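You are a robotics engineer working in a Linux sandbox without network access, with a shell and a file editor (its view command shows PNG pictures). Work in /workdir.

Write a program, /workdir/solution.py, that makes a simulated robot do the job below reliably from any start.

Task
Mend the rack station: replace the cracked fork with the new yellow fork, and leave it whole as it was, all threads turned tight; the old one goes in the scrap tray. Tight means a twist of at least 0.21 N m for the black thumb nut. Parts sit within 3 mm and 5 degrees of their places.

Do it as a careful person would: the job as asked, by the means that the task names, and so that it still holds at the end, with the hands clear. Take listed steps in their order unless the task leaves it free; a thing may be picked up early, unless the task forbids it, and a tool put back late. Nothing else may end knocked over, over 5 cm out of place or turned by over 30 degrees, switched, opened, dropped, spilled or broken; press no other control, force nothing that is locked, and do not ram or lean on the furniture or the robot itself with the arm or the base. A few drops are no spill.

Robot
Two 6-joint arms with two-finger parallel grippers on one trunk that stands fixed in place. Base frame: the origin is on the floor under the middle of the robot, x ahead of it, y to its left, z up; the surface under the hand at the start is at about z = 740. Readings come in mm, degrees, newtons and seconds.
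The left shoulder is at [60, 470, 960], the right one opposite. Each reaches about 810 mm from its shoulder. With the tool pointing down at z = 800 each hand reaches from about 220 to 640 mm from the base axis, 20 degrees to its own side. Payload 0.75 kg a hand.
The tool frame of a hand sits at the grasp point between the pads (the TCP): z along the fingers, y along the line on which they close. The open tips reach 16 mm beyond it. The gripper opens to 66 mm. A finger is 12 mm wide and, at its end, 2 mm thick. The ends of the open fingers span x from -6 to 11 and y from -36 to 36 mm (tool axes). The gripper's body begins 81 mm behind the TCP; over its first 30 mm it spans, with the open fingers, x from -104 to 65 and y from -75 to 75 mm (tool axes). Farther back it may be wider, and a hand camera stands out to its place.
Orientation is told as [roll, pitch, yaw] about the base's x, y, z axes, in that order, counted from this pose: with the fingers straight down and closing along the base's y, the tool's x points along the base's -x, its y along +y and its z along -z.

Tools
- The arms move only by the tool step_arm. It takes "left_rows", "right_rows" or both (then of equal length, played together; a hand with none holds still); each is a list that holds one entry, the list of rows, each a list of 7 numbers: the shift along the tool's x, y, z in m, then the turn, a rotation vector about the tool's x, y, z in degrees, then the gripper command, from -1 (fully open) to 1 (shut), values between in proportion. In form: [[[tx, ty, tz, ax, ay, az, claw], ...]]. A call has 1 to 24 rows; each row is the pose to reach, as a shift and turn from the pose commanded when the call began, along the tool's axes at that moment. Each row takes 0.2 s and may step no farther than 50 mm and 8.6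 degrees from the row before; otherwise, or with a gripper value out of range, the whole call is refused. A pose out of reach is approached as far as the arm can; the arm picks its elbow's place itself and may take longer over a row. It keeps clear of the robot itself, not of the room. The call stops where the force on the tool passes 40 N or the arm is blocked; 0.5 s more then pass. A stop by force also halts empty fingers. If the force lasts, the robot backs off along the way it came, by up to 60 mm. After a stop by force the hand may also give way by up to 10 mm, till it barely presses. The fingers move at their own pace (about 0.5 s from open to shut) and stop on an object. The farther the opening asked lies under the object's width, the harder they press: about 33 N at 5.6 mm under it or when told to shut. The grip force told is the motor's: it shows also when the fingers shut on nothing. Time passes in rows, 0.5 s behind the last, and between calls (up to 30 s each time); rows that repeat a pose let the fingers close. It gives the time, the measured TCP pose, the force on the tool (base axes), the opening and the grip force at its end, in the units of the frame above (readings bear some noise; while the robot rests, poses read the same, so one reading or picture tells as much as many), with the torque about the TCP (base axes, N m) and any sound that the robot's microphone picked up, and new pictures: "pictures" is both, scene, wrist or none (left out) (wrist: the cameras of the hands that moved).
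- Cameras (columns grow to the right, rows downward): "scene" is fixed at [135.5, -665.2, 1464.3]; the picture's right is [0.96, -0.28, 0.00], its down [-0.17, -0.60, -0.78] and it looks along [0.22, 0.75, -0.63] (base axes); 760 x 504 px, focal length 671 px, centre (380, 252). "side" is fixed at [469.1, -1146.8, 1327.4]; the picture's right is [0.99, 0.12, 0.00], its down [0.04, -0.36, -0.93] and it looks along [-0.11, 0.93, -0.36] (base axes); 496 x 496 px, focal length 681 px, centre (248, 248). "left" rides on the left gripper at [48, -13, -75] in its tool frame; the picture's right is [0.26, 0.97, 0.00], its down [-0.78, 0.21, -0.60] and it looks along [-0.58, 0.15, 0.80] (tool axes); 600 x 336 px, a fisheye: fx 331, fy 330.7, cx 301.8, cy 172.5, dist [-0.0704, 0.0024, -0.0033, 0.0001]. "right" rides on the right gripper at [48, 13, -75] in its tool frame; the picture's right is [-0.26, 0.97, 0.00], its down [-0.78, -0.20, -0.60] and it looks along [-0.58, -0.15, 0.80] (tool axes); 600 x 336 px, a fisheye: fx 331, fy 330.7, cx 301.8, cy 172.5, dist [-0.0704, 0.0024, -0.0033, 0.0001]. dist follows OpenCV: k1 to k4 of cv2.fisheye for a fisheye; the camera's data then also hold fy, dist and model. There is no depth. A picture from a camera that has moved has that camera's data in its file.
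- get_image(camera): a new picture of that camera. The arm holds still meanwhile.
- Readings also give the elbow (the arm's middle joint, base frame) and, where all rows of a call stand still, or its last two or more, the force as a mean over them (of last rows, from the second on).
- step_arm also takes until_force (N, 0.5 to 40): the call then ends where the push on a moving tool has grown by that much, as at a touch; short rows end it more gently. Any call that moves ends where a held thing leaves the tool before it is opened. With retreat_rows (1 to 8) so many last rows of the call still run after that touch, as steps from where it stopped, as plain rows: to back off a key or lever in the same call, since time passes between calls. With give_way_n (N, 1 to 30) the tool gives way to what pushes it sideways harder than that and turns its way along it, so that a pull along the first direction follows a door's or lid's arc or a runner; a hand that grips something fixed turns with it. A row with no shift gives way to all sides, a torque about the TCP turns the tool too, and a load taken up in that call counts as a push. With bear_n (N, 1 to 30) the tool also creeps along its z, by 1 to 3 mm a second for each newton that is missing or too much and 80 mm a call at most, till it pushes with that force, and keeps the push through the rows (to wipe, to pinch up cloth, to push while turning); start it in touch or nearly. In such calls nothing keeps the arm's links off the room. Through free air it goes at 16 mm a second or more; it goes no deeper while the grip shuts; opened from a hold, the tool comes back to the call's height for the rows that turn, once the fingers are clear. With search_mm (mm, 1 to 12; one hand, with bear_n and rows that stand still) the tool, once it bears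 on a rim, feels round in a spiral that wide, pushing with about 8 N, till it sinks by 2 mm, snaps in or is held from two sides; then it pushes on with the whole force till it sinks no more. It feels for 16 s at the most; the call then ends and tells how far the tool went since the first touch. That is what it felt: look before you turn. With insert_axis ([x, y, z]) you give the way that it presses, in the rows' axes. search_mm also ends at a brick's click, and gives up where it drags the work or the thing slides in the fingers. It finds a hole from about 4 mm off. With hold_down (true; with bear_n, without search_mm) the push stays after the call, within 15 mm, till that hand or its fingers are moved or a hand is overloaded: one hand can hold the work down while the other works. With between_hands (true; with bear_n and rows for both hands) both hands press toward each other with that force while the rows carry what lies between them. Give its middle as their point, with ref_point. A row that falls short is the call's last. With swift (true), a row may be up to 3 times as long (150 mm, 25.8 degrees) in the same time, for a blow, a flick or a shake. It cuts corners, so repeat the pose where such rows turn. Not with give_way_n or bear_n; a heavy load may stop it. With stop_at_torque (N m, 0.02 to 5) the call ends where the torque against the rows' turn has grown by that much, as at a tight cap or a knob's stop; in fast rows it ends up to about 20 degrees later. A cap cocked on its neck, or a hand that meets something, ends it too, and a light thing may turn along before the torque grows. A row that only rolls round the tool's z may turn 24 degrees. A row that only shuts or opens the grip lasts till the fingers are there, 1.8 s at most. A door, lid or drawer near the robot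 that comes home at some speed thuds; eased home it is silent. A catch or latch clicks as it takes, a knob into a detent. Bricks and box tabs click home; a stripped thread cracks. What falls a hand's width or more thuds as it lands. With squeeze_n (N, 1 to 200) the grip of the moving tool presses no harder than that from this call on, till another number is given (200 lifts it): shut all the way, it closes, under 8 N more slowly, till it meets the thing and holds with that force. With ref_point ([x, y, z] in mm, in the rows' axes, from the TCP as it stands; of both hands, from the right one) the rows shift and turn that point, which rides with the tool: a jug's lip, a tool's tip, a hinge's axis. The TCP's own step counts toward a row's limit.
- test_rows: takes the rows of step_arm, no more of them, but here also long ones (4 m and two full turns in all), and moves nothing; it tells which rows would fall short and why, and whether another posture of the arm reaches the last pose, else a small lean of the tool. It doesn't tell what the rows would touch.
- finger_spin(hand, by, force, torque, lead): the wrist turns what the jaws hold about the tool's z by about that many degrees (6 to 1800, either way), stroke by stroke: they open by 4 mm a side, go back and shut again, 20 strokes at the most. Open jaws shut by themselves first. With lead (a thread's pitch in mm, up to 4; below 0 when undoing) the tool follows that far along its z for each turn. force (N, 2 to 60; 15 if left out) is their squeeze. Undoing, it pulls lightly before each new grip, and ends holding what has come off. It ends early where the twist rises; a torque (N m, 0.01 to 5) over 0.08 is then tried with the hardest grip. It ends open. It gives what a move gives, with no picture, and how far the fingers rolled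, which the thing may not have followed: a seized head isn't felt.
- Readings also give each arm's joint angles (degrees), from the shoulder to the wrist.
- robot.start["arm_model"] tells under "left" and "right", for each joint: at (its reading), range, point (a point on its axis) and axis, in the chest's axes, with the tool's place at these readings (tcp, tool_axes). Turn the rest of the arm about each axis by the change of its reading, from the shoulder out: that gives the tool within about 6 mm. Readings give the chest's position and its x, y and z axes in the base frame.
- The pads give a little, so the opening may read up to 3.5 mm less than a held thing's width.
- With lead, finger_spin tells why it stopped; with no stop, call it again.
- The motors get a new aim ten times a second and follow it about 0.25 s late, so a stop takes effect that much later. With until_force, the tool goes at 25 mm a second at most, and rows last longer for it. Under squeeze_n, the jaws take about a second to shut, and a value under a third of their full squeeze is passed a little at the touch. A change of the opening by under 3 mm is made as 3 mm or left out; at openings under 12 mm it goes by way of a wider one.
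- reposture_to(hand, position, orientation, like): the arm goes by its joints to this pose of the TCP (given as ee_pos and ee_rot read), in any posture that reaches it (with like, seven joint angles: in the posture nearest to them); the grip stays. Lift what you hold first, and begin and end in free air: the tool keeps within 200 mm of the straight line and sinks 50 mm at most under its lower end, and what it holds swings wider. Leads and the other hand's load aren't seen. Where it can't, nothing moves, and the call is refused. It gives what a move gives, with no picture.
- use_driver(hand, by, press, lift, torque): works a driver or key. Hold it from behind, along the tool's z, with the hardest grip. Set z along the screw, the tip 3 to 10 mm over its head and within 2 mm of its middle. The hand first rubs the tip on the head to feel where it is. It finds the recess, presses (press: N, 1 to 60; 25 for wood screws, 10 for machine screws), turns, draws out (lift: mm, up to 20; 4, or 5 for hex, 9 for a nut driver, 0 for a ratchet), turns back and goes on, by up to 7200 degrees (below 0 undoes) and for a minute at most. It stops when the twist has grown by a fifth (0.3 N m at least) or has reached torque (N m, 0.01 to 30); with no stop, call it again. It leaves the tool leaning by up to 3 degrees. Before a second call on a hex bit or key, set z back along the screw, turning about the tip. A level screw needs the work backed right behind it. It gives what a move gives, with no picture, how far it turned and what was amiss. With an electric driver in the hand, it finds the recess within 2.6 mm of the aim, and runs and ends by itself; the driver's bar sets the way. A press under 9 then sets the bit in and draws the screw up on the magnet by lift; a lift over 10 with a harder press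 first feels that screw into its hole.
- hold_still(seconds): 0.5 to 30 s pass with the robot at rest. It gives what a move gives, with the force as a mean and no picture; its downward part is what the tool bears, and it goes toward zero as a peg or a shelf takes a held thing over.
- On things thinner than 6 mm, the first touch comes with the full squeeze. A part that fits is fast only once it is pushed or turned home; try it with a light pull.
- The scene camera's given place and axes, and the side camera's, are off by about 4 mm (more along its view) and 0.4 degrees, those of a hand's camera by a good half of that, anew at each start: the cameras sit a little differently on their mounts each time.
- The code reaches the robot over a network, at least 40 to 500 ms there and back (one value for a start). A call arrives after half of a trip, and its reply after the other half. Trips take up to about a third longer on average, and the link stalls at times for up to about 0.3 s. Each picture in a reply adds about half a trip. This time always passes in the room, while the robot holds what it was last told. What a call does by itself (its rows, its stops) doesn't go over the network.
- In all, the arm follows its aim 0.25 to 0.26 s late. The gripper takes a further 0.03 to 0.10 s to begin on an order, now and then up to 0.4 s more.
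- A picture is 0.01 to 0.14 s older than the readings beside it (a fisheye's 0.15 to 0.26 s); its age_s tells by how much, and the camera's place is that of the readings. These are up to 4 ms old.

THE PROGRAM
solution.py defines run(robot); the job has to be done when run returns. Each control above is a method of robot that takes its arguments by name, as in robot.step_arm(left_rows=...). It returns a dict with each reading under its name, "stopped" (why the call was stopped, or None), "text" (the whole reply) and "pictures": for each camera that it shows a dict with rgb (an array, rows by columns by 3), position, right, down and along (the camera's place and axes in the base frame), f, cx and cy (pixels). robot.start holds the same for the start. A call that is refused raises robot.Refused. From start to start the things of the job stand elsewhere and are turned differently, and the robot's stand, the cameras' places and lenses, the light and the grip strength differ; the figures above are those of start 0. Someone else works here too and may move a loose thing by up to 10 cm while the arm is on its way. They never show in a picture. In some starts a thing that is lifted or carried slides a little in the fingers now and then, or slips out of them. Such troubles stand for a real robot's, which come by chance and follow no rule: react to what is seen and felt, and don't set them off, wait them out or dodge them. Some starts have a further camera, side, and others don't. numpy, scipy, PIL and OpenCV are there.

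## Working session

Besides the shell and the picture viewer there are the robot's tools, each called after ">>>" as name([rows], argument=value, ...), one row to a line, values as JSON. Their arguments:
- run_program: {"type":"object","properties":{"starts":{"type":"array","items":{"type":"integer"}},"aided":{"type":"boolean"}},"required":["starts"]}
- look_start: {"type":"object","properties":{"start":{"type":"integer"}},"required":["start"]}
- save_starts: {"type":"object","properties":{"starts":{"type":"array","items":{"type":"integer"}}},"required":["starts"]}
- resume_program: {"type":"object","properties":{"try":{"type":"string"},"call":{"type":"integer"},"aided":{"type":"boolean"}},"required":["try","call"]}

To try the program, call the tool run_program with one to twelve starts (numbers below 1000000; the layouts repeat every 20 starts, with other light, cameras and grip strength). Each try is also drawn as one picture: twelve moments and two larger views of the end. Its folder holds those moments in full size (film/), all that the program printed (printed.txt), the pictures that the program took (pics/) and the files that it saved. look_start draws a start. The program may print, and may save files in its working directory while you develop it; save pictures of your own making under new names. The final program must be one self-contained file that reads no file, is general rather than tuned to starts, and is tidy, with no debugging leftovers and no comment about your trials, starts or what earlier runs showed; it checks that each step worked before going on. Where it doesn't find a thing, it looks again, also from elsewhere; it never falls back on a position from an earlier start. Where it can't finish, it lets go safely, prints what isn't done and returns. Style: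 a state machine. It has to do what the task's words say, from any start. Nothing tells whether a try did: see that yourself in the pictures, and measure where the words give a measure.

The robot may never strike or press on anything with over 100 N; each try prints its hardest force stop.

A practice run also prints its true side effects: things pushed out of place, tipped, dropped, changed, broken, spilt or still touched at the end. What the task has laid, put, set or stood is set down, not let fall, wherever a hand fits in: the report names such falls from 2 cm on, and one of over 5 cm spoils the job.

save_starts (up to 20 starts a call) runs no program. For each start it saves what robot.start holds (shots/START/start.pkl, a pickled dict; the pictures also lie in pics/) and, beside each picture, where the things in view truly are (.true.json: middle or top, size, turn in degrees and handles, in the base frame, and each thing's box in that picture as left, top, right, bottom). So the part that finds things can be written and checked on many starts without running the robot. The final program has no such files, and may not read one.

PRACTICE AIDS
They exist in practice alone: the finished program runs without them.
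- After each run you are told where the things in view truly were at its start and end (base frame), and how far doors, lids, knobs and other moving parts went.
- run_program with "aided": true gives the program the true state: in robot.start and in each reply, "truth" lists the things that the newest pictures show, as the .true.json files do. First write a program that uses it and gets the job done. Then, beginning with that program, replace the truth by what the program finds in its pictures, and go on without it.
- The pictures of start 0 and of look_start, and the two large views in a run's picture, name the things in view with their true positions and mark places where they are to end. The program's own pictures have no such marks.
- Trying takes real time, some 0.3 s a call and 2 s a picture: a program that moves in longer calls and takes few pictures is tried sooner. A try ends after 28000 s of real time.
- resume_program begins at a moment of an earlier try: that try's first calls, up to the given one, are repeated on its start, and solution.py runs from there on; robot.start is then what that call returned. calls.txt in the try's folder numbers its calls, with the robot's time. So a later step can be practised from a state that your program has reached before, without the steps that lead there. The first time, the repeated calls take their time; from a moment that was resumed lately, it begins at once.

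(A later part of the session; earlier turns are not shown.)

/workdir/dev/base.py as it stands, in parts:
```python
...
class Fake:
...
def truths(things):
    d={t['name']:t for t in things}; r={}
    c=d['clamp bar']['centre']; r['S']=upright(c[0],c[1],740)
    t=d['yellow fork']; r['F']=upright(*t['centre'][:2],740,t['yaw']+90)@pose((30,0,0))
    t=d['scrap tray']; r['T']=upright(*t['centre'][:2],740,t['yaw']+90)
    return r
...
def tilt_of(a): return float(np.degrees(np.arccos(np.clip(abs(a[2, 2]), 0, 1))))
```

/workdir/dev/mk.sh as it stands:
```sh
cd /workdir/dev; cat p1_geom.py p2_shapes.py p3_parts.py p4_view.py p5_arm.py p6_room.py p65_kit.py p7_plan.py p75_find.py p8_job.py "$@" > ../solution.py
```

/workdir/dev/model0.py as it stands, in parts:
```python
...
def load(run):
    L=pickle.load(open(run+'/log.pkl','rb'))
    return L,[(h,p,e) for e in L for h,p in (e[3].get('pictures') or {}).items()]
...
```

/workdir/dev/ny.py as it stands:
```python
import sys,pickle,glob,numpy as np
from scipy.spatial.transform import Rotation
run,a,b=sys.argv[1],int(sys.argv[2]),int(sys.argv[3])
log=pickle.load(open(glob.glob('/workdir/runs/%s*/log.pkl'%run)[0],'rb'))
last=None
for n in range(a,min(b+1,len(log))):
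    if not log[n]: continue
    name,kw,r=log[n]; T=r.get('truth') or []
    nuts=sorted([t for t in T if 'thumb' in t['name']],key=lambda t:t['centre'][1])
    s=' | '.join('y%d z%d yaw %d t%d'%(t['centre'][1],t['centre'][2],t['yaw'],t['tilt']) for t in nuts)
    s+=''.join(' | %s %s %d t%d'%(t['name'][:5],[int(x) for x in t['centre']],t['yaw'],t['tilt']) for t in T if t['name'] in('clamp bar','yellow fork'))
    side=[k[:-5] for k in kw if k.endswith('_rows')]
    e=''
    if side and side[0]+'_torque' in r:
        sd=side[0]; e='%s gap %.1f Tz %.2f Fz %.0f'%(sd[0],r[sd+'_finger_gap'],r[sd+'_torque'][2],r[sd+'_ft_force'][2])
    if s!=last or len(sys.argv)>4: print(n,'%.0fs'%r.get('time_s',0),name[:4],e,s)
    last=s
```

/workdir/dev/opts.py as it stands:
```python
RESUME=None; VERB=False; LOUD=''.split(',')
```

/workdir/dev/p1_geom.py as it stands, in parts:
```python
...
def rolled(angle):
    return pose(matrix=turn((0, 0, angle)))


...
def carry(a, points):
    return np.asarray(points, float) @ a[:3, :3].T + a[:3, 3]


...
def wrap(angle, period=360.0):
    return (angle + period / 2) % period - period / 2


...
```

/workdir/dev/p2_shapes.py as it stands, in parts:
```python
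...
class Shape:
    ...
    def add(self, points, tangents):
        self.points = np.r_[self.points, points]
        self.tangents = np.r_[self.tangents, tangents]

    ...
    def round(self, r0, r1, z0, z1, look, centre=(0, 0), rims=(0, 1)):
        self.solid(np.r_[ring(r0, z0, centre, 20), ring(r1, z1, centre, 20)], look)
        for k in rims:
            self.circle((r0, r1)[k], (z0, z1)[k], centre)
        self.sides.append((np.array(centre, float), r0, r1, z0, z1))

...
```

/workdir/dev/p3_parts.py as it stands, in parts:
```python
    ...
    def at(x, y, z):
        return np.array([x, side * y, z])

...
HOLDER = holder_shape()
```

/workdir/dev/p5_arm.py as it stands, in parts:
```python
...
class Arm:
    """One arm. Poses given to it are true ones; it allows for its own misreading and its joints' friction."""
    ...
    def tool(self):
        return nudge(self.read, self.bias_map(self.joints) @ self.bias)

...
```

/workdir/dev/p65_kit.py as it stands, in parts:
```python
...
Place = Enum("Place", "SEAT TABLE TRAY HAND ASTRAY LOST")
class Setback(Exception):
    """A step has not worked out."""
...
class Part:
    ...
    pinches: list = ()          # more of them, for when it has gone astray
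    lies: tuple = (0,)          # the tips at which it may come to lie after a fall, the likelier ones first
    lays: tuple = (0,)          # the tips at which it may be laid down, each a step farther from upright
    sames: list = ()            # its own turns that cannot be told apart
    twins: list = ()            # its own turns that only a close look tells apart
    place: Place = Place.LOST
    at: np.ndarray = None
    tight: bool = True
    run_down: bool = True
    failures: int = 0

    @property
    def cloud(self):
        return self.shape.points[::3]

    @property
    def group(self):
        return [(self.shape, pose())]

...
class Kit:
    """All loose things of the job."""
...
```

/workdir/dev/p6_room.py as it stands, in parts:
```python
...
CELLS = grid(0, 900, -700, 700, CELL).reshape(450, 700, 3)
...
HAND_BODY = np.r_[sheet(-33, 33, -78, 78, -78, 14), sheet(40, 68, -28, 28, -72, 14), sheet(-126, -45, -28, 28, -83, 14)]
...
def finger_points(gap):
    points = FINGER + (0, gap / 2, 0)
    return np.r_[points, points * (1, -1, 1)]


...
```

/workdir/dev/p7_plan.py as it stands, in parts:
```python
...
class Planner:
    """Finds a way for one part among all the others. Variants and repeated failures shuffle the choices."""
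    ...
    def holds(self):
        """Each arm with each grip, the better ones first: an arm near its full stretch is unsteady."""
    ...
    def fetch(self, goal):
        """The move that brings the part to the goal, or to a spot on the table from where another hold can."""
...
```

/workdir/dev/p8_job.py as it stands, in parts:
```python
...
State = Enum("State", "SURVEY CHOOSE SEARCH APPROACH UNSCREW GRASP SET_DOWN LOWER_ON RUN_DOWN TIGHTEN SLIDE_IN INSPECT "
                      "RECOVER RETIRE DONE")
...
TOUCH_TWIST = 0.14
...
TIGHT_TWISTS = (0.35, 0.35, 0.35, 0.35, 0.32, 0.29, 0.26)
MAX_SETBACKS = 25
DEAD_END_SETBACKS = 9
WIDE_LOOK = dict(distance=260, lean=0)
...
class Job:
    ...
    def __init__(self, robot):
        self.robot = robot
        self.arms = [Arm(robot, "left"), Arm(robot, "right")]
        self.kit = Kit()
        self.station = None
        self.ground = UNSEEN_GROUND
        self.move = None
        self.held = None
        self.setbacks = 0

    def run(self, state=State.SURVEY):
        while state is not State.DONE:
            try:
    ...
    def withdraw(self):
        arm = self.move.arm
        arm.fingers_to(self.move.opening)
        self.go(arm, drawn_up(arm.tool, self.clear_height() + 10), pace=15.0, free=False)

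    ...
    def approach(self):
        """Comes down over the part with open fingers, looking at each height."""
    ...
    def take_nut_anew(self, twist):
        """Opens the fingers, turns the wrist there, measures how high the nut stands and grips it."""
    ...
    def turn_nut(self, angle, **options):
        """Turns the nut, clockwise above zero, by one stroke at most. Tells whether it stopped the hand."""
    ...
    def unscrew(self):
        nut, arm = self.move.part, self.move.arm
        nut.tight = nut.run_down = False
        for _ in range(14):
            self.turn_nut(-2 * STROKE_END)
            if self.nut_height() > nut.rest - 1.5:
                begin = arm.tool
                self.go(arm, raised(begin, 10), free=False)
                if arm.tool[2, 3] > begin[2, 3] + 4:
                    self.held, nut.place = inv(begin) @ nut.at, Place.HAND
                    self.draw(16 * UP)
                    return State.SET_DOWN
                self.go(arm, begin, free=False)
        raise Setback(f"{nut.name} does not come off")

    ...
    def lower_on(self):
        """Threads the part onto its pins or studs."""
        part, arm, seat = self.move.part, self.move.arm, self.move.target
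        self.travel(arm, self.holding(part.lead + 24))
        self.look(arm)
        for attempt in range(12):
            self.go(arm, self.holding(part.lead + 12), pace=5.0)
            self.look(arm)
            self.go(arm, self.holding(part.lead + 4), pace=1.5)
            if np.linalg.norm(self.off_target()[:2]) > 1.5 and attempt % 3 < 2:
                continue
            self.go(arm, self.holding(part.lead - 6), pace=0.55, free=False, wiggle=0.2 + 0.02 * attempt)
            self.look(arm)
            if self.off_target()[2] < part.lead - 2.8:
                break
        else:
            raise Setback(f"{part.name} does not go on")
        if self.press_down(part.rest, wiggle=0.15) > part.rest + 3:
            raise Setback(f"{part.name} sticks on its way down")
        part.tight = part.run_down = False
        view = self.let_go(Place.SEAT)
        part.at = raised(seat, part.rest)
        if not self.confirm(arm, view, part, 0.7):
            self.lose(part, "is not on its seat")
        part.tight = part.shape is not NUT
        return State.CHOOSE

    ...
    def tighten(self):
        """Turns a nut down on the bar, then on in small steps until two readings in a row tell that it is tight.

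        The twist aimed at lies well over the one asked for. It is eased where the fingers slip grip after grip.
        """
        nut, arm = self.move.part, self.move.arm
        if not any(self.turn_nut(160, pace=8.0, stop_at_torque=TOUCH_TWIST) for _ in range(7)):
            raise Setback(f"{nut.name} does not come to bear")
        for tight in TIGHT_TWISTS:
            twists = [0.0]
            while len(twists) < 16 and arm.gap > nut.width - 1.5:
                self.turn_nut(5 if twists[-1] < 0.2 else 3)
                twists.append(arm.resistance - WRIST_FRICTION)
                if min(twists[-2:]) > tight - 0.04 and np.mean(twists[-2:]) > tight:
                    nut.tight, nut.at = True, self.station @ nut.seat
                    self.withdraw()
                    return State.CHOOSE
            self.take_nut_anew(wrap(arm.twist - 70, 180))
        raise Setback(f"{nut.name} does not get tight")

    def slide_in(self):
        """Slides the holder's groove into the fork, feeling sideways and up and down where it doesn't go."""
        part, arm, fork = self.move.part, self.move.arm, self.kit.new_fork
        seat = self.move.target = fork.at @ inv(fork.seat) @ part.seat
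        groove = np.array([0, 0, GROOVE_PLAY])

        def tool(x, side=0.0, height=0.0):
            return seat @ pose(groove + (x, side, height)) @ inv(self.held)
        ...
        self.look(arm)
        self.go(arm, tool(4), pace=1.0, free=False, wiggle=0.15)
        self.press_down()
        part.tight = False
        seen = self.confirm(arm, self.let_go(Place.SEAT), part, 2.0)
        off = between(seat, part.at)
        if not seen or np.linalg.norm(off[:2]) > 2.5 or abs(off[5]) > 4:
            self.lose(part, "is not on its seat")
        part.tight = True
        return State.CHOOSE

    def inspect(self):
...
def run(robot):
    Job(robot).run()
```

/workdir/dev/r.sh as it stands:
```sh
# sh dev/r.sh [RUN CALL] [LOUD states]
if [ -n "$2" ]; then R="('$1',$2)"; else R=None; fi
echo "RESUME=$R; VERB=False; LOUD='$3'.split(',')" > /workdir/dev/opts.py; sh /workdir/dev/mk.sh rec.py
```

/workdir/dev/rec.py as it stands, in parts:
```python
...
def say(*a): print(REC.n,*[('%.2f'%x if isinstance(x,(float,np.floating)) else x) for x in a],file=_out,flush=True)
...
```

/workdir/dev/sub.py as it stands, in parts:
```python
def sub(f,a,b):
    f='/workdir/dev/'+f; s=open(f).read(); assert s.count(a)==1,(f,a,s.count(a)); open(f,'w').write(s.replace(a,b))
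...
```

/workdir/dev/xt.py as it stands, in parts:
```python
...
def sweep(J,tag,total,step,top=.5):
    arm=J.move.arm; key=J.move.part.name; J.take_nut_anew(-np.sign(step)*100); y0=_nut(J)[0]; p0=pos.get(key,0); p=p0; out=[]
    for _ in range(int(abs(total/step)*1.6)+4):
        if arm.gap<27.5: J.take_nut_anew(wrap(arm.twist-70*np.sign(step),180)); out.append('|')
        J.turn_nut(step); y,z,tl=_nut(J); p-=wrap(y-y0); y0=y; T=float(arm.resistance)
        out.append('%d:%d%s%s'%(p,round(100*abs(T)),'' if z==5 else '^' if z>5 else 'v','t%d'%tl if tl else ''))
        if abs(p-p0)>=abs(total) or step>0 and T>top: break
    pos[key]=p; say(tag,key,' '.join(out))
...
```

```bash
cd /workdir
cat > dev/xp.py <<'E'
def to_nut(J,nut):
    J.move=Planner(nut,J.kit,J.arms,J.station,J.ground).fetch(Place.TABLE)
    J.approach()
def probe(J,tag,k=0):
    to_nut(J,J.kit.nuts[k]); sweep(J,tag+' off',22,-2); sweep(J,tag+' on',30,2,top=.48); J.withdraw()
def slide(J):
    st=State.APPROACH
    while st is not State.INSPECT: st=getattr(J,st.name.lower())()
E
sh dev/r.sh 053_start30 627 "" && cat dev/xt.py dev/xp.py >> dev/opts.py && cat >> dev/opts.py <<'E'
def EXP(J):
    m=J.move
    probe(J,'AT ONCE')
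    for _ in range(8): REC.hold_still(seconds=30)
    probe(J,'AFTER WAIT')
    J.move=m; slide(J)
    probe(J,'AFTER SLIDE'); probe(J,'AFTER SLIDE',1)
E
sh dev/mk.sh rec.py; python dev/ny.py 053_start30 660 684 all | cut -c1-110
```

```text
660 1337s step r gap 29.1 Tz 0.00 Fz -4 y-108 z846 yaw -39 t0 | y-12 z845 yaw 22 t0 | yello [425, -59, 817] -9
661 1339s step r gap 29.1 Tz -0.01 Fz -4 y-108 z846 yaw -39 t0 | y-12 z845 yaw 22 t0 | yello [425, -59, 817] -
662 1340s step r gap 29.1 Tz 0.01 Fz -4 y-108 z846 yaw -39 t0 | y-12 z845 yaw 22 t0 | yello [425, -59, 817] -9
663 1342s step r gap 29.1 Tz -0.02 Fz -4 y-108 z846 yaw -39 t0 | y-12 z845 yaw 22 t0 | yello [425, -59, 817] -
664 1344s step r gap 29.1 Tz 0.00 Fz -4 y-108 z846 yaw -39 t0 | y-12 z845 yaw 22 t0 | yello [425, -59, 817] -9
665 1345s step r gap 29.1 Tz 0.04 Fz -4 y-108 z846 yaw -39 t0 | y-12 z845 yaw 22 t0 | yello [425, -59, 817] -9
666 1347s step r gap 29.1 Tz -0.04 Fz -4 y-108 z846 yaw -39 t0 | y-12 z845 yaw 22 t0 | yello [425, -59, 817] -
667 1349s step r gap 29.1 Tz -0.02 Fz -6 y-108 z846 yaw -39 t0 | y-12 z845 yaw 22 t0 | yello [425, -59, 817] -
668 0s get_  y-108 z846 yaw -39 t0 | y-12 z845 yaw 22 t0 | yello [425, -59, 817] -90 t0 | clamp [456, -59, 830
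669 1353s step r gap 29.1 Tz -0.01 Fz -4 y-108 z846 yaw -39 t0 | y-12 z845 yaw 22 t0 | yello [425, -59, 817] -
670 0s get_  y-108 z846 yaw -39 t0 | y-12 z845 yaw 22 t0 | yello [425, -59, 817] -90 t0 | clamp [456, -59, 830
671 1358s step r gap 29.1 Tz 0.00 Fz -5 y-108 z846 yaw -39 t0 | y-12 z845 yaw 22 t0 | yello [425, -59, 817] -9
672 1361s step r gap 29.1 Tz -0.03 Fz -3 y-108 z846 yaw -39 t0 | y-12 z845 yaw 22 t0 | yello [425, -59, 817] -
673 1365s step r gap 29.1 Tz -0.04 Fz -5 y-108 z846 yaw -39 t0 | y-12 z845 yaw 22 t0 | yello [425, -59, 817] -
674 1369s step r gap 29.1 Tz -0.01 Fz -4 y-108 z846 yaw -39 t0 | y-12 z845 yaw 22 t0 | yello [425, -59, 817] -
675 1373s step r gap 29.1 Tz -0.02 Fz -4 y-108 z845 yaw -39 t0 | y-12 z845 yaw 22 t0 | yello [425, -59, 817] -
676 1377s step r gap 29.1 Tz -0.08 Fz -6 y-108 z845 yaw -39 t0 | y-12 z845 yaw 22 t0 | yello [425, -59, 817] -
677 1380s step r gap 29.1 Tz -0.01 Fz -5 y-108 z845 yaw -39 t0 | y-12 z845 yaw 22 t0 | yello [425, -59, 817] -
678 0s get_  y-108 z845 yaw -39 t0 | y-12 z845 yaw 22 t0 | yello [425, -59, 817] -90 t0 | clamp [456, -59, 830
679 1384s step r gap 29.1 Tz -0.07 Fz -1 y-108 z845 yaw -39 t0 | y-12 z845 yaw 22 t0 | yello [425, -59, 817] -
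680 1386s step r gap 29.1 Tz 0.09 Fz 6 y-108 z845 yaw -39 t0 | y-12 z845 yaw 22 t0 | yello [425, -59, 817] -90
681 1388s step r gap 29.1 Tz 0.02 Fz 8 y-108 z845 yaw -39 t0 | y-12 z845 yaw 22 t0 | yello [425, -59, 817] -90
682 1390s step r gap 65.9 Tz 0.02 Fz 1 y-108 z845 yaw -39 t0 | y-12 z845 yaw 22 t0 | yello [425, -59, 817] -90
683 1392s step r gap 65.9 Tz -0.03 Fz -1 y-108 z845 yaw -39 t0 | y-12 z845 yaw 22 t0 | yello [425, -59, 817] -
684 0s get_  y-108 z845 yaw -39 t0 | y-12 z845 yaw 22 t0 | yello [425, -59, 817] -90 t0 | clamp [456, -59, 830
```

>>> resume_program(try="053_start30", call=627, aided=true)

```text
start 30: the program ran to its end; ended at 1952 s after 310 calls; force stops 0; side effects: none; picture: runs/054_start30/film.png
truly, at the start (base frame, mm): yellow fork middle [400.0, 101.0, 747.0], turned 114.0 degrees; clamp bar middle [455.0, -60.0, 830.0], turned -90.0 degrees; empty tool holder middle [395.0, -60.0, 831.0], turned -90.0 degrees; black thumb nut middle [455.0, -12.0, 845.0], turned -90.0 degrees; black thumb nut middle [455.0, -108.0, 845.0], turned -90.0 degrees; cracked fork middle [425.0, -60.0, 817.0], turned -90.0 degrees; fork scrap top [440.0, -260.0, 744.0], turned -90.0 degrees; rack station leaflet middle [637.0, -60.0, 873.0], turned -90.0 degrees; scrap tray middle [440.0, -260.0, 752.0], turned -90.0 degrees; flange disc middle [355.0, -430.0, 744.0], turned -90.0 degrees
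truly, at the end (base frame, mm): yellow fork middle [425.0, -59.0, 817.0], turned -90.0 degrees; clamp bar middle [456.0, -59.0, 830.0], turned -90.0 degrees; empty tool holder middle [396.0, -59.0, 831.0], turned -90.0 degrees; black thumb nut middle [455.0, -12.0, 845.0], turned 17.0 degrees; black thumb nut middle [455.0, -108.0, 845.0], turned -51.0 degrees; cracked fork middle [438.0, -261.0, 751.0], turned -94.0 degrees; fork scrap top [440.0, -261.0, 744.0], turned -90.0 degrees; rack station leaflet middle [637.0, -60.0, 873.0], turned -90.0 degrees; scrap tray middle [440.0, -261.0, 752.0], turned -90.0 degrees; flange disc middle [355.0, -430.0, 744.0], turned -90.0 degrees; flange disc middle [355.0, -520.0, 744.0], turned -90.0 degrees; long sanding strip middle [460.0, -430.0, 763.0], turned 0.0 degrees; long sanding strip middle [460.0, -468.0, 763.0], turned 0.0 degrees; long sanding strip middle [460.0, -506.0, 763.0], turned 0.0 degrees; slotted hub middle [345.0, -610.0, 758.0], turned -90.0 degrees; long sanding strip middle [460.0, -544.0, 763.0], turned 0.0 degrees
```

```bash
cd /workdir && cat runs/054_start30/out.txt | cut -c1-330; ls /workdir/runs/054_start30
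```

```text
627 == the right nut right grip [] ~0 578 SEAT -> TABLE [-96.3 -99.2] t=1275
652 AT ONCE off the right nut 0:21^ 0:29^ 0:32^ -1:33^ -3:29^ -6:25^ -8:28^ -10:28^ -12:24^ -13:21^ -16:21^ -18:23^ -20:19^ -22:17^
691 AT ONCE on the right nut -20:25^ -18:26^ -16:29^ -15:32^ -13:29^ -11:36^ -9:30^ -7:34^ -5:35^ -3:37^ -1:41^ 1:46^ 1:44 1:42 1:40 2:12 2:24 2:20 2:18 2:29 2:38 2:39 2:38 2:19 | 2:27 2:15 2:7 2:24
701 == the right nut right grip [] ~0 578 SEAT -> TABLE [-96.3 -99.2] t=1606
726 AFTER WAIT off the right nut 2:30 2:37 2:47 -1:40^ -2:32^ -5:28^ -7:23^ -9:23^ -10:25^ -12:27^ -14:27^ -16:20^ -19:20^ -21:23^
765 AFTER WAIT on the right nut -20:25^ -18:22^ -16:29^ -14:32^ -12:33^ -10:35^ -8:34^ -6:38^ -4:38^ -2:40^ -1:46^ 1:46 2:47 2:45 2:43 2:38 2:17 2:23 2:19 2:24 3:33 3:39 3:43 3:45 3:25 | 3:22 3:12 3:17
767 == the tool holder right grip [2] ~20 496 TABLE -> SEAT [-60.   0.] t=1689
781 SLIDE_IN
822   placed [ 0.6  0.7  0.  -0.   0.   0.3] true-belief [0 0 0] yaw -0 tilt 0/0
822 == the right nut right grip [] ~0 578 SEAT -> TABLE [-96.3 -99.2] t=1796
845 AFTER SLIDE off the right nut 2:14 -1:12 -3:9 -5:5 -7:12 -8:8^ -11:11^ -13:7^ -15:5^ -16:6^ -19:1^
867 AFTER SLIDE on the right nut -17:6^ -15:7^ -13:8^ -11:8^ -9:7^ -7:8 -5:8 -3:9 -1:15 1:13 3:13 4:16 6:18 8:21 10:23 12:21
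869 == the left nut left grip [] ~10 586 SEAT -> TABLE [  7.4 119.8] t=1858
900 AFTER SLIDE off the left nut 0:31 0:26 0:8 0:25 0:25 -2:26 -4:19 -6:19 -8:17 -10:10 -12:13 -13:15 -16:10 -18:14 -20:8 -22:13
935 AFTER SLIDE on the left nut -20:13 -18:12 -16:7 -14:12 -12:16 -10:15 -8:17 -6:19 -4:27 -2:25 0:33 2:33 2:40 3:31 3:27 3:30 3:20 3:1 3:14 3:24 3:25 3:34 4:40 5:36 5:44 6:46 6:45 6:44
937 END t=1951 setbacks 0 
calls.txt
film
film.png
log.pkl
out.txt
pics
printed.txt
snaps.pkl
solution.py
```

```bash
cd /workdir
cat dev/p6_room.py; cat dev/p3_parts.py | sed -n 1,136p; cat dev/dry.py
```

```text
# --------------------------------------------------------------------------
# The room that is left on the table
# --------------------------------------------------------------------------

CELL = 2.0
CELLS = grid(0, 900, -700, 700, CELL).reshape(450, 700, 3)
STAND_FRONT, STAND_TOP, STAND_BERTH = 180.0, 837.0, 66.0
CLUTTER_HEIGHT = 45.0
LEAFLET_HEIGHT, LEAFLET_SLOPE = 270.0, 1.4
UNSEEN_GROUND = np.full(CELLS.shape[:2], TABLE_Z + 200, np.float32)


def cells(points):
    index = np.round((points[..., :2] - CELLS[0, 0, :2]) / CELL).astype(int)
    return np.clip(index, 0, np.array(CELLS.shape[:2]) - 1)


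def widened(image, margin):
    size = 2 * int(round(margin / CELL)) + 1
    return cv2.dilate(image, cv2.getStructuringElement(cv2.MORPH_ELLIPSE, (size, size)))


def tops(things):
    """The height of the things over each cell, zero where there are none."""
    heights = np.zeros(CELLS.shape[:2], np.float32)
    hulls = [carry(at, hull) for shape, at in things for hull in shape.hulls]
    for hull in sorted(hulls, key=lambda hull: hull[:, 2].max()):
        cv2.fillConvexPoly(heights, cv2.convexHull(cells(hull)[:, ::-1].astype(np.int32)), float(hull[:, 2].max()))
    return heights


def bare_vote(view, camera, things):
    """For each cell: 1 where it shows as the plain top that the things stand on, -1 where not, 0 where it is hidden."""
    local = carry(inv(camera), CELLS)
    pixels = view.project(local)
    shown = view.inside(pixels) & (local[..., 2] > 0)
    shown[shown] = np.isinf(trace(seen_from(camera, things) + view.blockers, unit(local[shown]))[0])
    plain = shown & (sample(np.linalg.norm(np.dstack(view.gradients(1.5)), axis=2) / (view.light + 30), pixels) < 1.2)
    taken = tops(things)
    seeds = plain & (widened(taken, 45) > 0) & (widened(taken, 15) == 0)
    if seeds.sum() < 200:
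        return np.zeros(shown.shape)
    colours = sample(cv2.GaussianBlur(view.planes, (0, 0), 1.5), pixels)
    usual = np.median(colours[seeds], axis=0)
    plain &= np.all(np.abs(colours - usual) < usual[0] * np.array([0.35, 0.09, 0.07]), axis=2)
    return shown * (2.0 * joined(plain, seeds) - 1)


def joined(region, seeds):
    """The pieces of the region that hold a fair share of the seeds."""
    labels = cv2.connectedComponents(cv2.erode(region.astype(np.uint8), np.ones((3, 3))), connectivity=4)[1]
    votes = np.bincount(labels[seeds], minlength=labels.max() + 1)
    votes[0] = 0
    return widened((votes[labels] > 0.04 * seeds.sum()).astype(np.uint8), 4) > 0


def ground_heights(sights, things, station):
    """Heights to keep above: the table where it is bare, the leaflet behind the station, clutter elsewhere."""
    votes = np.array([bare_vote(view, camera, things) for view, camera in sights])
    under = widened(tops(things), 24) > 0
    bare = joined(under | (votes.max(0) > 0) & (votes.sum(0) >= 0), under)
    pieces, sizes = cv2.connectedComponentsWithStats((~bare).astype(np.uint8))[1:3]
    bare |= sizes[pieces, cv2.CC_STAT_AREA] < 150
    inward = CELL * cv2.distanceTransform((~bare).astype(np.uint8), cv2.DIST_L2, 5)
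    behind = carry(inv(station), CELLS)[..., 0] > 40
    heights = TABLE_Z + ~bare * np.minimum(6 + LEAFLET_SLOPE * inward, np.where(behind, LEAFLET_HEIGHT, CLUTTER_HEIGHT))
    heights[CELLS[..., 0] < STAND_FRONT] = STAND_TOP
    return heights.astype(np.float32)


def sheet(x0, x1, y0, y1, z, step):
    x, y = np.meshgrid(*(np.linspace(a, b, int((b - a) / step) + 2) for a, b in ((x0, x1), (y0, y1))))
    return np.c_[x.ravel(), y.ravel(), np.full(x.size, z)]


HAND_BODY = np.r_[sheet(-33, 33, -78, 78, -78, 14), sheet(40, 68, -28, 28, -72, 14), sheet(-126, -45, -28, 28, -83, 14)]
FINGER = np.concatenate([sheet(np.interp(-z, (-16, 16, 67), (-3, -12, -31)), np.interp(-z, (-16, 16, 67), (10, 15, 26)),
                               0, np.interp(-z, (-16, 16, 67), (2, 15, 33)), z, 7)
                         for z in (16, 8, 0, -8, -16, -26, -36, -50, -67)])


def finger_points(gap):
    points = FINGER + (0, gap / 2, 0)
    return np.r_[points, points * (1, -1, 1)]


class Relief:
    """The heights of everything on the table, to test hands and their loads against."""

    def __init__(self, ground, things):
        self.heights = {0: np.maximum(ground, tops(things))}

    def room(self, points, margin):
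        """How far the points stay above everything within the margin around them."""
        if margin not in self.heights:
            self.heights[margin] = widened(self.heights[0], margin)
        index = cells(points)
        return float(np.min(points[:, 2] - self.heights[margin][index[:, 0], index[:, 1]]))

    def admits(self, tool, gap, extra=0):
        """Whether a hand fits in at this pose, with some extra margin for its body."""
        return ((extra < 0 or tool[0, 3] > STAND_FRONT + STAND_BERTH)
                and self.room(carry(tool, HAND_BODY), 8 + extra) > 6 + extra / 2
                and self.room(carry(tool, finger_points(gap)), 4 if extra >= 0 else 2) > min(extra, 0))


def finger_shapes(side):
    """A finger's blade and knuckle; the blade's tip lies at y = 0."""
    def at(x, y, z):
        return np.array([x, side * y, z])

    front = [at(8.7, 0, 14.9), at(8.7, 1.7, 14.9), at(14.9, 15.4, -16), at(21.3, 26.5, -46)]
    back = [at(-1.2, 0, 14.9), at(-12.2, 3.0, -16), at(-23.0, 6.0, -46)]
    blade = Shape(1.5)
    blade.solid(front + back + [at(-1.2, 1.7, 14.9), at(25.7, 8, -67), at(25.7, 33, -67), at(-30.6, 8, -67),
                                at(-30.6, 33, -67)], BLACK)
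    for a, b in [(back[0], front[0]), *zip(front, front[1:]), *zip(back, back[1:])]:
        blade.edge(a, b, 0.3)
    knuckle = Shape(1.0)
    knuckle.round(12.0, 12.0, 3.0, 25.5, BLACK, rims=())
    return blade, knuckle


FINGERS = {side: finger_shapes(side) for side in (-1, 1)}


def fingers(gap):
    """The fingers in the tool's frame."""
    group = []
    for side, (blade, knuckle) in FINGERS.items():
        group.append((blade, pose((0, side * gap / 2, 0))))
        group.append((knuckle, pose((16.3, side * gap / 2, -52.8), turn((-90 * side, 0, 0)))))
    return group


# The station's frame: origin on the table under the block's middle, the fork reaching out along -x.
BLOCK_TOP = 70.0
BAR_SEAT = 84.0
NUT_SEAT = 96.0
STUD_TOP = 110.5
PIN_TOP = 80.0
STUD_Y = 48.0
PIN_Y = 14.0
SLOT_X = -60.0
HOLDER_SEAT = 28.0
TRAY_FLOOR = 4.0
TABLE_Z = 740.0


def base_shape():
    shape = Shape()
    shape.box(-29.8, 29.8, -84.8, 84.8, 0, 6.2, BLACK)
    shape.box(-24.6, 24.6, -65.6, 65.6, 6.2, BLOCK_TOP, WHITE)
    label = [(-24.7, -60.3, 38.7), (-24.7, -25.8, 38.7), (-24.7, -25.8, 55.3), (-24.7, -60.3, 55.3)]
    shape.solid(label + [(x + 0.02, y, z) for x, y, z in label], BLACK)
    for a, b in zip(label, label[1:] + label[:1]):
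        shape.edge(a, b)
    for side in (-1, 1):
        shape.round(3.9, 3.9, BLOCK_TOP, STUD_TOP, STEEL, (0, side * STUD_Y))
        shape.round(3.0, 3.0, BLOCK_TOP, PIN_TOP, STEEL, (0, side * PIN_Y))
    return shape


def fork_shape(look):
    """Origin on the underside, between the two holes."""
    shape = Shape()
    shape.box(-23.8, 22, -28, 28, 0, 14, look)
    for side in (-1, 1):
        arc = [(SLOT_X + 18.5 * np.cos(a), side * 18.5 * np.sin(a)) for a in np.radians(np.linspace(0, 90, 7))]
        prong = [(-73, side * 18.5), (-82, side * 21.6), (-82, side * 26), (-76.2, side * 28)]
        for z in (0, 10):
            shape.outline(arc + prong + [(-23.8, side * 28)], z, closed=False)
        shape.prism([arc[-1], *prong, (SLOT_X, side * 28)], 0, 10, look, edges=False)
        for a, b in zip(arc[::2], arc[2::2]):
            shape.prism([a, b, (b[0], side * 28), (-23.8, side * 28), (-23.8, a[1])], 0, 10, look, edges=False)
        for z in (-0.06, 14):
            shape.spot(3.2, z, (0, side * PIN_Y), DARK_STEEL)
    return shape


def bar_shape():
    """Origin under the middle; the bar lies along y."""
    shape = Shape()
    shape.box(-12, 12, -62, 62, 0, 12, STEEL)
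    for side in (-1, 1):
        shape.spot(4.8, 12, (0, side * STUD_Y), BLACK)
    return shape


def nut_shape():
    """Origin under the hub."""
    shape = Shape(1.5)
    shape.round(8.05, 8.05, 0, 7.1, BLACK, rims=(0,))
    shape.round(14.7, 14.7, 7.1, 19, BLACK)
    return shape


def holder_shape():
    """Origin under the nose; the flanges' flats face along x."""
    shape = Shape()
    rim = np.clip(ring(23.4, 0, count=24), (-21.1, -24, 0), (21.1, 24, 0))
    for z0, z1 in ((35.3, 37.8), (52.3, 55.0)):
        shape.solid(np.r_[rim + (0, 0, z0), rim + (0, 0, z1)], BEIGE)
        for z in (z0, z1):
            shape.circle(23.4, z, keep=lambda points: np.abs(points[:, 0]) < 20.5)
            for x in (-21.1, 21.1):
                shape.edge((x, -10, z), (x, 10, z), density=2)
    shape.round(15.4, 15.4, 0, 4.2, BLACK, rims=(0,))
    shape.prism([(y, x) for x, y, _ in ring(19.75, 0, count=6)], 4.2, 24, BLACK)
    shape.round(14, 14, 24, 35.3, DARK_STEEL, rims=())
    shape.round(18, 18, 37.8, 52.3, DARK_STEEL, rims=())
    shape.round(16, 8.65, 55, 104.5, OLIVE)
    shape.round(7.95, 7.95, 104.5, 108.1, BLACK, rims=(1,))
    shape.round(4.1, 4.1, 108.1, 117.2, BLACK, rims=())
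    shape.round(4.1, 6.1, 117.2, 119.8, BLACK, rims=())
    shape.round(6.1, 6.1, 119.8, 121.9, BLACK)
    shape.round(6.1, 3.7, 121.9, 125, BLACK, rims=(1,))
    return shape


def tray_shape():
    """Origin under the middle; the long sides lie along x."""
    shape = Shape(4.0)
    shape.box(-88, 88, -58, 58, 0, TRAY_FLOOR, RED, edges=False)
    for side in (-1, 1):
        shape.box(-90, 90, side * 57, side * 60, 0, 25, RED, edges=False)
        shape.box(side * 87, side * 90, -60, 60, 0, 25, RED, edges=False)
        for z in (0, 25):
            shape.edge((-90, side * 60, z), (90, side * 60, z), 8)
            shape.edge((side * 90, -60, z), (side * 90, 60, z), 8)
    return shape


BASE = base_shape()
TRAY = tray_shape()
OLD_FORK = fork_shape(OCHRE)
NEW_FORK = fork_shape(YELLOW)
BAR = bar_shape()
NUT = nut_shape()
HOLDER = holder_shape()


exec(open('/workdir/dev/base.py').read())
import time,json,glob
def dry(n,rng=None,show=None):
    st=pickle.load(open(f'shots/{n}/start.pkl','rb')); tr=truths(json.load(open(sorted(glob.glob(f'shots/{n}/pics/*scene.true.json'))[0]))['things'])
    arms=[Arm(Fake(st),s) for s in ('left','right')]; S=tr['S']; k=Kit()
    for p in k.all:
        if p.seat is not None: p.place,p.at=Place.SEAT,S@p.seat
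    k.new_fork.place,k.new_fork.at=Place.TABLE,tr['F']; k.tray.place,k.tray.at=Place.TABLE,tr['T']
    L=carry(inv(S),CELLS); foot=50 if n==7 else 80
    bare=(L[...,0]>-236)&(L[...,1]<296)&(L[...,1]>-335)&((L[...,0]<foot)|(np.abs(L[...,1])>260))
    inward=CELL*cv2.distanceTransform((~bare).astype(np.uint8),cv2.DIST_L2,5)
    g=(740+~bare*np.minimum(6+1.4*inward,np.where(L[...,0]>40,270,45))).astype(np.float32); g[CELLS[...,0]<180]=840
    if rng is not None:
        for _ in range(100):
            at=nudge(tr['F'],np.r_[rng.uniform(-70,70,2),0,0,0,rng.uniform(-180,180)])
            if Relief(g,[(BASE,S)]+k.things(k.new_fork)).room(carry(at,k.new_fork.cloud),12)>-.5: k.new_fork.at=at; break
    Z=Place.SEAT; out=[]; t0=time.time()
    for v in range(8):
        moves,whole=rehearse(k,arms,S,g,v)
        if whole: break
    for m in moves:
        p=m.part; gi=[i for i,q in enumerate(p.grips) if np.allclose(q,m.grip)]
        out.append('%s%s%s%s'%(p.name.split()[1][:2],m.arm.side[0].upper(),gi[0] if gi else '~%.0f'%tilt_of(m.grip),'' if m.goal is Z else '(%d,%d)'%tuple((inv(S)@m.target)[:2,3])))
    print(n,'v%d'%v,'%.0fs'%(time.time()-t0),' '.join(out),'' if whole else '!!! %s %.0f'%((inv(S)@k.new_fork.at@pose((-30,0,0)))[:2,3],yaw_of(k.new_fork.at)))
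if __name__=='__main__':
    for n in range(20): dry(n,np.random.default_rng(int(sys.argv[1])*100+n) if len(sys.argv)>1 else None)
```

```bash
cd /workdir && cat dev/base.py | head -30; cat > dev/clear.py <<'E'
exec(open('/workdir/dev/base.py').read())
import json,glob
from scipy.spatial import cKDTree
seen=set()
for n in range(20):
    st=pickle.load(open(f'shots/{n}/start.pkl','rb')); tr=truths(json.load(open(sorted(glob.glob(f'shots/{n}/pics/*scene.true.json'))[0]))['things'])
    S=tr['S']; key=tuple(np.round(S[:2,3]))
    if key in seen: continue
    seen.add(key)
    arms=[Arm(Fake(st),s) for s in ('left','right')]; k=Kit()
    for p in k.all:
        if p.seat is not None: p.place,p.at=Place.SEAT,S@p.seat
    k.old_fork.place=Place.LOST; k.tray.place,k.tray.at=Place.TABLE,tr['T']
    g=np.full(CELLS.shape[:2],740,np.float32); tree=cKDTree(carry(k.holder.at,HOLDER.points))
    for nut in k.nuts:
        P=Planner(nut,k,arms,S,g); H=P.holds(); m=P.fetch(Place.SEAT)
        arm,grip=H[0]; tool=nut.at@grip
        d=np.array([[tree.query(carry(tool@rolled(a),pts))[0].min() for pts in (HAND_BODY,finger_points(44))] for a in range(0,360,10)])
        print(n,key,nut.name,arm.side,'lean %.0f'%tilt_of(tool),'body %.0f fingers %.0f'%tuple(d.min(0)),'move',m is not None and [np.allclose(m.grip,h[1]) for h in H])
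E
python dev/clear.py
```

```text
exec(open('/workdir/dev/model0.py').read()); exec(open('/workdir/dev/p3_parts.py').read()); exec(open('/workdir/dev/p5_arm.py').read())
def log(run):
    import glob
    return pickle.load(open(sorted(glob.glob('/workdir/runs/%s*/log.pkl'%run))[0],'rb'))
class Fake:
    def __init__(s,start): s.start=start
def replay(L,side):
    """yields index, arm (absorbed), commanded joints"""
    a=Arm(Fake(L[0][2]),side)
    for i,(n,k,r) in enumerate(L):
        if n=='step_arm' and side+'_rows' in k:
            row=np.array(k[side+'_rows'][0][-1]); a.aim=a.aim@pose(row[:3]*1000,turn(row[3:6])); a.absorb(r)
            yield i,a,a.chain.solve(a.aim,a.joints),r
SEATS=dict(fork=(OLD_FORK,pose((0,0,70))),bar=(BAR,pose((0,0,84))),left=(NUT,pose((0,48,96))),right=(NUT,pose((0,-48,96))),holder=(HOLDER,pose((-60,0,28))))
def sights(L,verbose=False):
    """replays the KF; yields index, arm, view, seats, station pose, fit, correction"""
    tr={t['name']:t for t in L[0][2]['truth']}; c=tr['clamp bar']['centre']; S=upright(c[0],c[1],740)
    want=dict(fork=('cracked fork',(-30,0,77)),bar=('clamp bar',(0,0,90)),left=('black thumb nut',(0,48,105)),right=('black thumb nut',(0,-48,105)),holder=('empty tool holder',(-60,0,91)))
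    seats=dict(SEATS); F=Fake(L[0][2]); arms={h:Arm(F,h) for h in ('left','right')}
    for i,(n,k,r) in enumerate(L):
        if 'left_ee_pos' in r:
            for a in arms.values(): a.absorb(r)
        if n=='get_image' and k['camera'] in arms:
            a=arms[k['camera']]; F.get_image=lambda camera:r
            for key,(name,p) in want.items():
                d=[np.linalg.norm(t['centre']-carry(S,p)) for t in r['truth'] if t['name']==name]
                if key in seats and d and min(d)>1.8 and (name!='black thumb nut' or min(d)<60 or len(d)==2): del seats[key]
            v=a.look(); t0=a.tool; at,f=a.sight(v,[(BASE,pose())]+list(seats.values()),S,least=.35)
            yield i,a,v,dict(seats),S,f,between(t0,a.tool)
exec(open('/workdir/dev/p6_room.py').read())
0 (np.float64(455.0), np.float64(-10.0)) the right nut right lean 0 body 40 fingers 24 move [True, False, False]
0 (np.float64(455.0), np.float64(-10.0)) the left nut left lean 0 body 40 fingers 24 move [True, False, False]
2 (np.float64(455.0), np.float64(40.0)) the right nut right lean 5 body 40 fingers 24 move [True, False, False]
2 (np.float64(455.0), np.float64(40.0)) the left nut left lean 0 body 40 fingers 24 move [True, False, False]
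3 (np.float64(455.0), np.float64(-60.0)) the right nut right lean 0 body 40 fingers 24 move [True, False, False]
3 (np.float64(455.0), np.float64(-60.0)) the left nut right lean 5 body 34 fingers 19 move [True, False, False]
4 (np.float64(405.0), np.float64(-10.0)) the right nut right lean 0 body 40 fingers 24 move [True, False, False]
4 (np.float64(405.0), np.float64(-10.0)) the left nut left lean 0 body 40 fingers 24 move [True, False, False]
6 (np.float64(455.0), np.float64(90.0)) the right nut left lean 0 body 40 fingers 24 move [True, False, False]
6 (np.float64(455.0), np.float64(90.0)) the left nut left lean 0 body 40 fingers 24 move [True, False, False]
8 (np.float64(405.0), np.float64(-110.0)) the right nut right lean 0 body 40 fingers 24 move [True, False, False]
8 (np.float64(405.0), np.float64(-110.0)) the left nut right lean 0 body 40 fingers 24 move [True, False, False]
11 (np.float64(405.0), np.float64(-60.0)) the right nut right lean 0 body 40 fingers 24 move [True, False, False]
11 (np.float64(405.0), np.float64(-60.0)) the left nut right lean 0 body 40 fingers 24 move [True, False, False]
12 (np.float64(405.0), np.float64(90.0)) the right nut left lean 0 body 40 fingers 24 move [True, False, False]
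12 (np.float64(405.0), np.float64(90.0)) the left nut left lean 0 body 40 fingers 24 move [True, False, False]
14 (np.float64(505.0), np.float64(-110.0)) the right nut right lean 0 body 40 fingers 24 move [True, False, False]
14 (np.float64(505.0), np.float64(-110.0)) the left nut right lean 5 body 34 fingers 19 move [True, False, False]
17 (np.float64(405.0), np.float64(40.0)) the right nut right lean 0 body 40 fingers 24 move [True, False, False]
17 (np.float64(405.0), np.float64(40.0)) the left nut left lean 0 body 40 fingers 24 move [True, False, False]
```

```bash
cd /workdir && cat dev/sub.py && grep -n "PLACE_DOUBT =" dev/p*.py && grep -n "run_down\|\.tight" dev/p*.py && python - <<'E'
exec(open('/workdir/dev/sub.py').read())
sub('p65_kit.py',"""    run_down: bool = True
""","""    run_down: bool = True
    bears: bool = True
""")
sub('p8_job.py',"""MAX_SETBACKS = 25
""","""LAST_TIGHTENINGS = 3
MAX_SETBACKS = 25
""")
sub('p8_job.py',"""        self.setbacks = 0

""","""        self.setbacks = 0
        self.tightenings_due = 0

""")
sub('p8_job.py',"nut.tight = nut.run_down = False","nut.tight = nut.run_down = nut.bears = False")
sub('p8_job.py',"part.tight = part.run_down = False","part.tight = part.run_down = part.bears = False")
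sub('p8_job.py',"""        if not any(self.turn_nut(160, pace=8.0, stop_at_torque=TOUCH_TWIST) for _ in range(7)):
            raise Setback(f"{nut.name} does not come to bear")
""","""        nut.bears = nut.bears or any(self.turn_nut(160, pace=8.0, stop_at_torque=TOUCH_TWIST) for _ in range(7))
        if not nut.bears:
            raise Setback(f"{nut.name} does not come to bear")
""")
sub('p8_job.py',"""                    nut.tight, nut.at = True, self.station @ nut.seat
                    self.withdraw()
                    return State.CHOOSE
            self.take_nut_anew(wrap(arm.twist - 70, 180))
        raise Setback(f"{nut.name} does not get tight")
""","""                    nut.tight, nut.at = True, self.station @ nut.seat
                    self.doubt_next_nut()
                    self.withdraw()
                    return State.CHOOSE
            self.take_nut_anew(wrap(arm.twist - 70, 180))
        raise Setback(f"{nut.name} does not get tight")

    def doubt_next_nut(self):
        \"\"\"The clamp may settle as the holder goes in, so the nuts are then tightened again, turn and turn about.\"\"\"
        if self.tightenings_due:
            self.tightenings_due -= 1
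            self.kit.nuts[self.tightenings_due % 2].tight = False
""")
sub('p8_job.py',"""        part.tight = True
        return State.CHOOSE
""","""        part.tight, self.tightenings_due = True, LAST_TIGHTENINGS
        self.doubt_next_nut()
        return State.CHOOSE
""")
E
sh dev/r.sh 053_start30 627 "TIGHTEN" && cat dev/xt.py dev/xp.py >> dev/opts.py && cat >> dev/opts.py <<'E'
def EXP(J):
    J.run(State.APPROACH); say('JOB DONE',J.setbacks)
    probe(J,'END'); probe(J,'END',1)
E
sh dev/mk.sh rec.py
```

```text
def sub(f,a,b):
    f='/workdir/dev/'+f; s=open(f).read(); assert s.count(a)==1,(f,a,s.count(a)); open(f,'w').write(s.replace(a,b))
def cut(f,a,b,new):
    f='/workdir/dev/'+f; s=open(f).read(); assert s.count(a)==1,(f,a,s.count(a)); i=s.index(a); j=s.index(b,i) if b else len(s); open(f,'w').write(s[:i]+new+s[j:])
dev/p75_find.py:9:PLACE_DOUBT = spread(2.5, 2.5, 1.5, 0.6, 0.6, 1.5)
dev/p65_kit.py:37:    run_down: bool = True
dev/p65_kit.py:141:        loose = [nut for nut in self.nuts if nut.place is Place.SEAT and not nut.tight]
dev/p65_kit.py:143:            loose = [nut for nut in loose if not nut.run_down]
dev/p75_find.py:133:        part.tight = part.shape is not NUT
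dev/p75_find.py:136:            part.run_down = off[2] < 2.5
dev/p8_job.py:74:            firm = [part for part in self.kit.those(Place.SEAT) if part.tight]
dev/p8_job.py:381:            return State.TIGHTEN if part.run_down else State.RUN_DOWN
dev/p8_job.py:440:        nut.tight = nut.run_down = False
dev/p8_job.py:504:        part.tight = part.run_down = False
dev/p8_job.py:509:        part.tight = part.shape is not NUT
dev/p8_job.py:512:    def run_down(self):
dev/p8_job.py:515:        second = any(other.run_down for other in self.kit.nuts)
dev/p8_job.py:526:        nut.run_down = True
dev/p8_job.py:544:                    nut.tight, nut.at = True, self.station @ nut.seat
dev/p8_job.py:588:        part.tight = False
dev/p8_job.py:593:        part.tight = True
dev/p8_job.py:629:            if not nut.tight:
```

```bash
cd /workdir && sed -n 1,20p dev/p75_find.py; sed -n 112,145p dev/p75_find.py
```

```text
# --------------------------------------------------------------------------
# The search for a part that has fallen or been moved
# --------------------------------------------------------------------------

ROUGH = spread(5, 5, 1.5, 1, 1, 6)
FLAT = spread(3, 3, 0.5, 0.5, 0.5, 5)
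TWIN = spread(1, 1, 1, 2, 2, 5)
SIGHT_DOUBT = spread(1.2, 1.2, 1.2, 0.5, 0.5, 0.5)
PLACE_DOUBT = spread(2.5, 2.5, 1.5, 0.6, 0.6, 1.5)


def mark_belies(view, at, others):
    """How far a picture speaks against a nut's being this way up: its top face alone bears a white stroke."""
    facing = -unit(at[:3, 3]) @ at[:3, 2]
    face = 19 if facing > 0 else 7.1
    points = carry(at, np.concatenate([ring(radius, face, count=60) for radius in (8.5, 10, 11.5)]))
    pixels = view.project(points)
    shown = (view.inside(pixels) & unhidden(points, others + view.blockers)).reshape(3, -1).all(0)
    if abs(facing) < 0.3 or shown.mean() < 0.5 or np.linalg.norm(at[:3, 3]) > 0.9 * view.focus[0]:
        return 0.0
        def leaning(at, order):
            score, at = self.judge(self.judge(at, order, loose)[1], sights, FLAT)
            return score - 0.04, at, order

        starts = [(at, sights) for at in (hint, self.seat, raised(self.seat, part.rest))]
        for k, sight in enumerate(sights):
            guesses = self.guesses(sight, spots, part.lies, 2)
            starts += [(at, sights[k:] + sights[:k]) for at in guesses]
        fits = ranked((*self.judge(at, order, FLAT), order) for at, order in starts if near(at))
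        fits = ranked(fits + [leaning(at, order) for _, at, order in fits[:8]])
        if not fits:
            return 0.0, hint
        return ranked(fits + [self.judge(fits[0][1] @ twin, sights, TWIN) for twin in part.twins])[0][:2]

    def note(self, at):
        """Takes it that the part is at this pose: on its seat, in the tray, upright on the table, or astray."""
        part = self.part
        at = part.alike(at)
        off, slack = between(self.seat, at), 2.5 if part.shape is HOLDER else 4.5
        level = at[2, 2] > np.cos(np.radians(8))
        in_tray = np.all(np.abs(carry(inv(self.kit.tray.at) @ at, part.cloud)[:, :2]) < (92, 62))
        part.tight = part.shape is not NUT
        if (level and np.linalg.norm(off[:2]) < slack and -6 < off[2] < part.rest + 3
                and (not part.period or abs(off[5]) < 1.5 * slack)):
            part.run_down = off[2] < 2.5
            part.place, part.at = Place.SEAT, raised(self.seat, min(off[2], part.rest) if abs(off[2]) > 2.5 else 0)
        elif in_tray:
            part.place, part.at = Place.TRAY if part.shape is OLD_FORK else Place.ASTRAY, at
        elif level and abs(at[2, 3] - TABLE_Z) < 2.5:
            part.place, part.at = Place.TABLE, upright(*at[:2, 3], TABLE_Z, yaw_of(at))
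        else:
            part.place, part.at = Place.ASTRAY, at
```

>>> resume_program(try="053_start30", call=627, aided=true)

```text
start 30: the program ran to its end; ended at 2078 s after 421 calls; force stops 0; side effects: none; picture: runs/055_start30/film.png
truly, at the start (base frame, mm): yellow fork middle [400.0, 101.0, 747.0], turned 114.0 degrees; clamp bar middle [455.0, -60.0, 830.0], turned -90.0 degrees; empty tool holder middle [395.0, -60.0, 831.0], turned -90.0 degrees; black thumb nut middle [455.0, -12.0, 845.0], turned -90.0 degrees; black thumb nut middle [455.0, -108.0, 845.0], turned -90.0 degrees; cracked fork middle [425.0, -60.0, 817.0], turned -90.0 degrees; fork scrap top [440.0, -260.0, 744.0], turned -90.0 degrees; rack station leaflet middle [637.0, -60.0, 873.0], turned -90.0 degrees; scrap tray middle [440.0, -260.0, 752.0], turned -90.0 degrees; flange disc middle [355.0, -430.0, 744.0], turned -90.0 degrees
truly, at the end (base frame, mm): yellow fork middle [425.0, -59.0, 817.0], turned -90.0 degrees; clamp bar middle [456.0, -59.0, 830.0], turned -90.0 degrees; empty tool holder middle [396.0, -59.0, 831.0], turned -90.0 degrees; black thumb nut middle [455.0, -12.0, 845.0], turned 18.0 degrees; black thumb nut middle [455.0, -108.0, 845.0], turned -63.0 degrees; cracked fork middle [438.0, -261.0, 751.0], turned -94.0 degrees; fork scrap top [440.0, -261.0, 744.0], turned -90.0 degrees; rack station leaflet middle [637.0, -60.0, 873.0], turned -90.0 degrees; scrap tray middle [440.0, -261.0, 752.0], turned -90.0 degrees; flange disc middle [355.0, -430.0, 744.0], turned -90.0 degrees; flange disc middle [355.0, -520.0, 744.0], turned -90.0 degrees; long sanding strip middle [460.0, -430.0, 763.0], turned 0.0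 degrees; long sanding strip middle [460.0, -468.0, 763.0], turned 0.0 degrees; slotted hub middle [345.0, -610.0, 758.0], turned -90.0 degrees; long sanding strip middle [460.0, -506.0, 763.0], turned 0.0 degrees; long sanding strip middle [460.0, -544.0, 763.0], turned 0.0 degrees
slide_in: the tool holder does not go into the fork
approach: the fingers don't get around the tool holder
```

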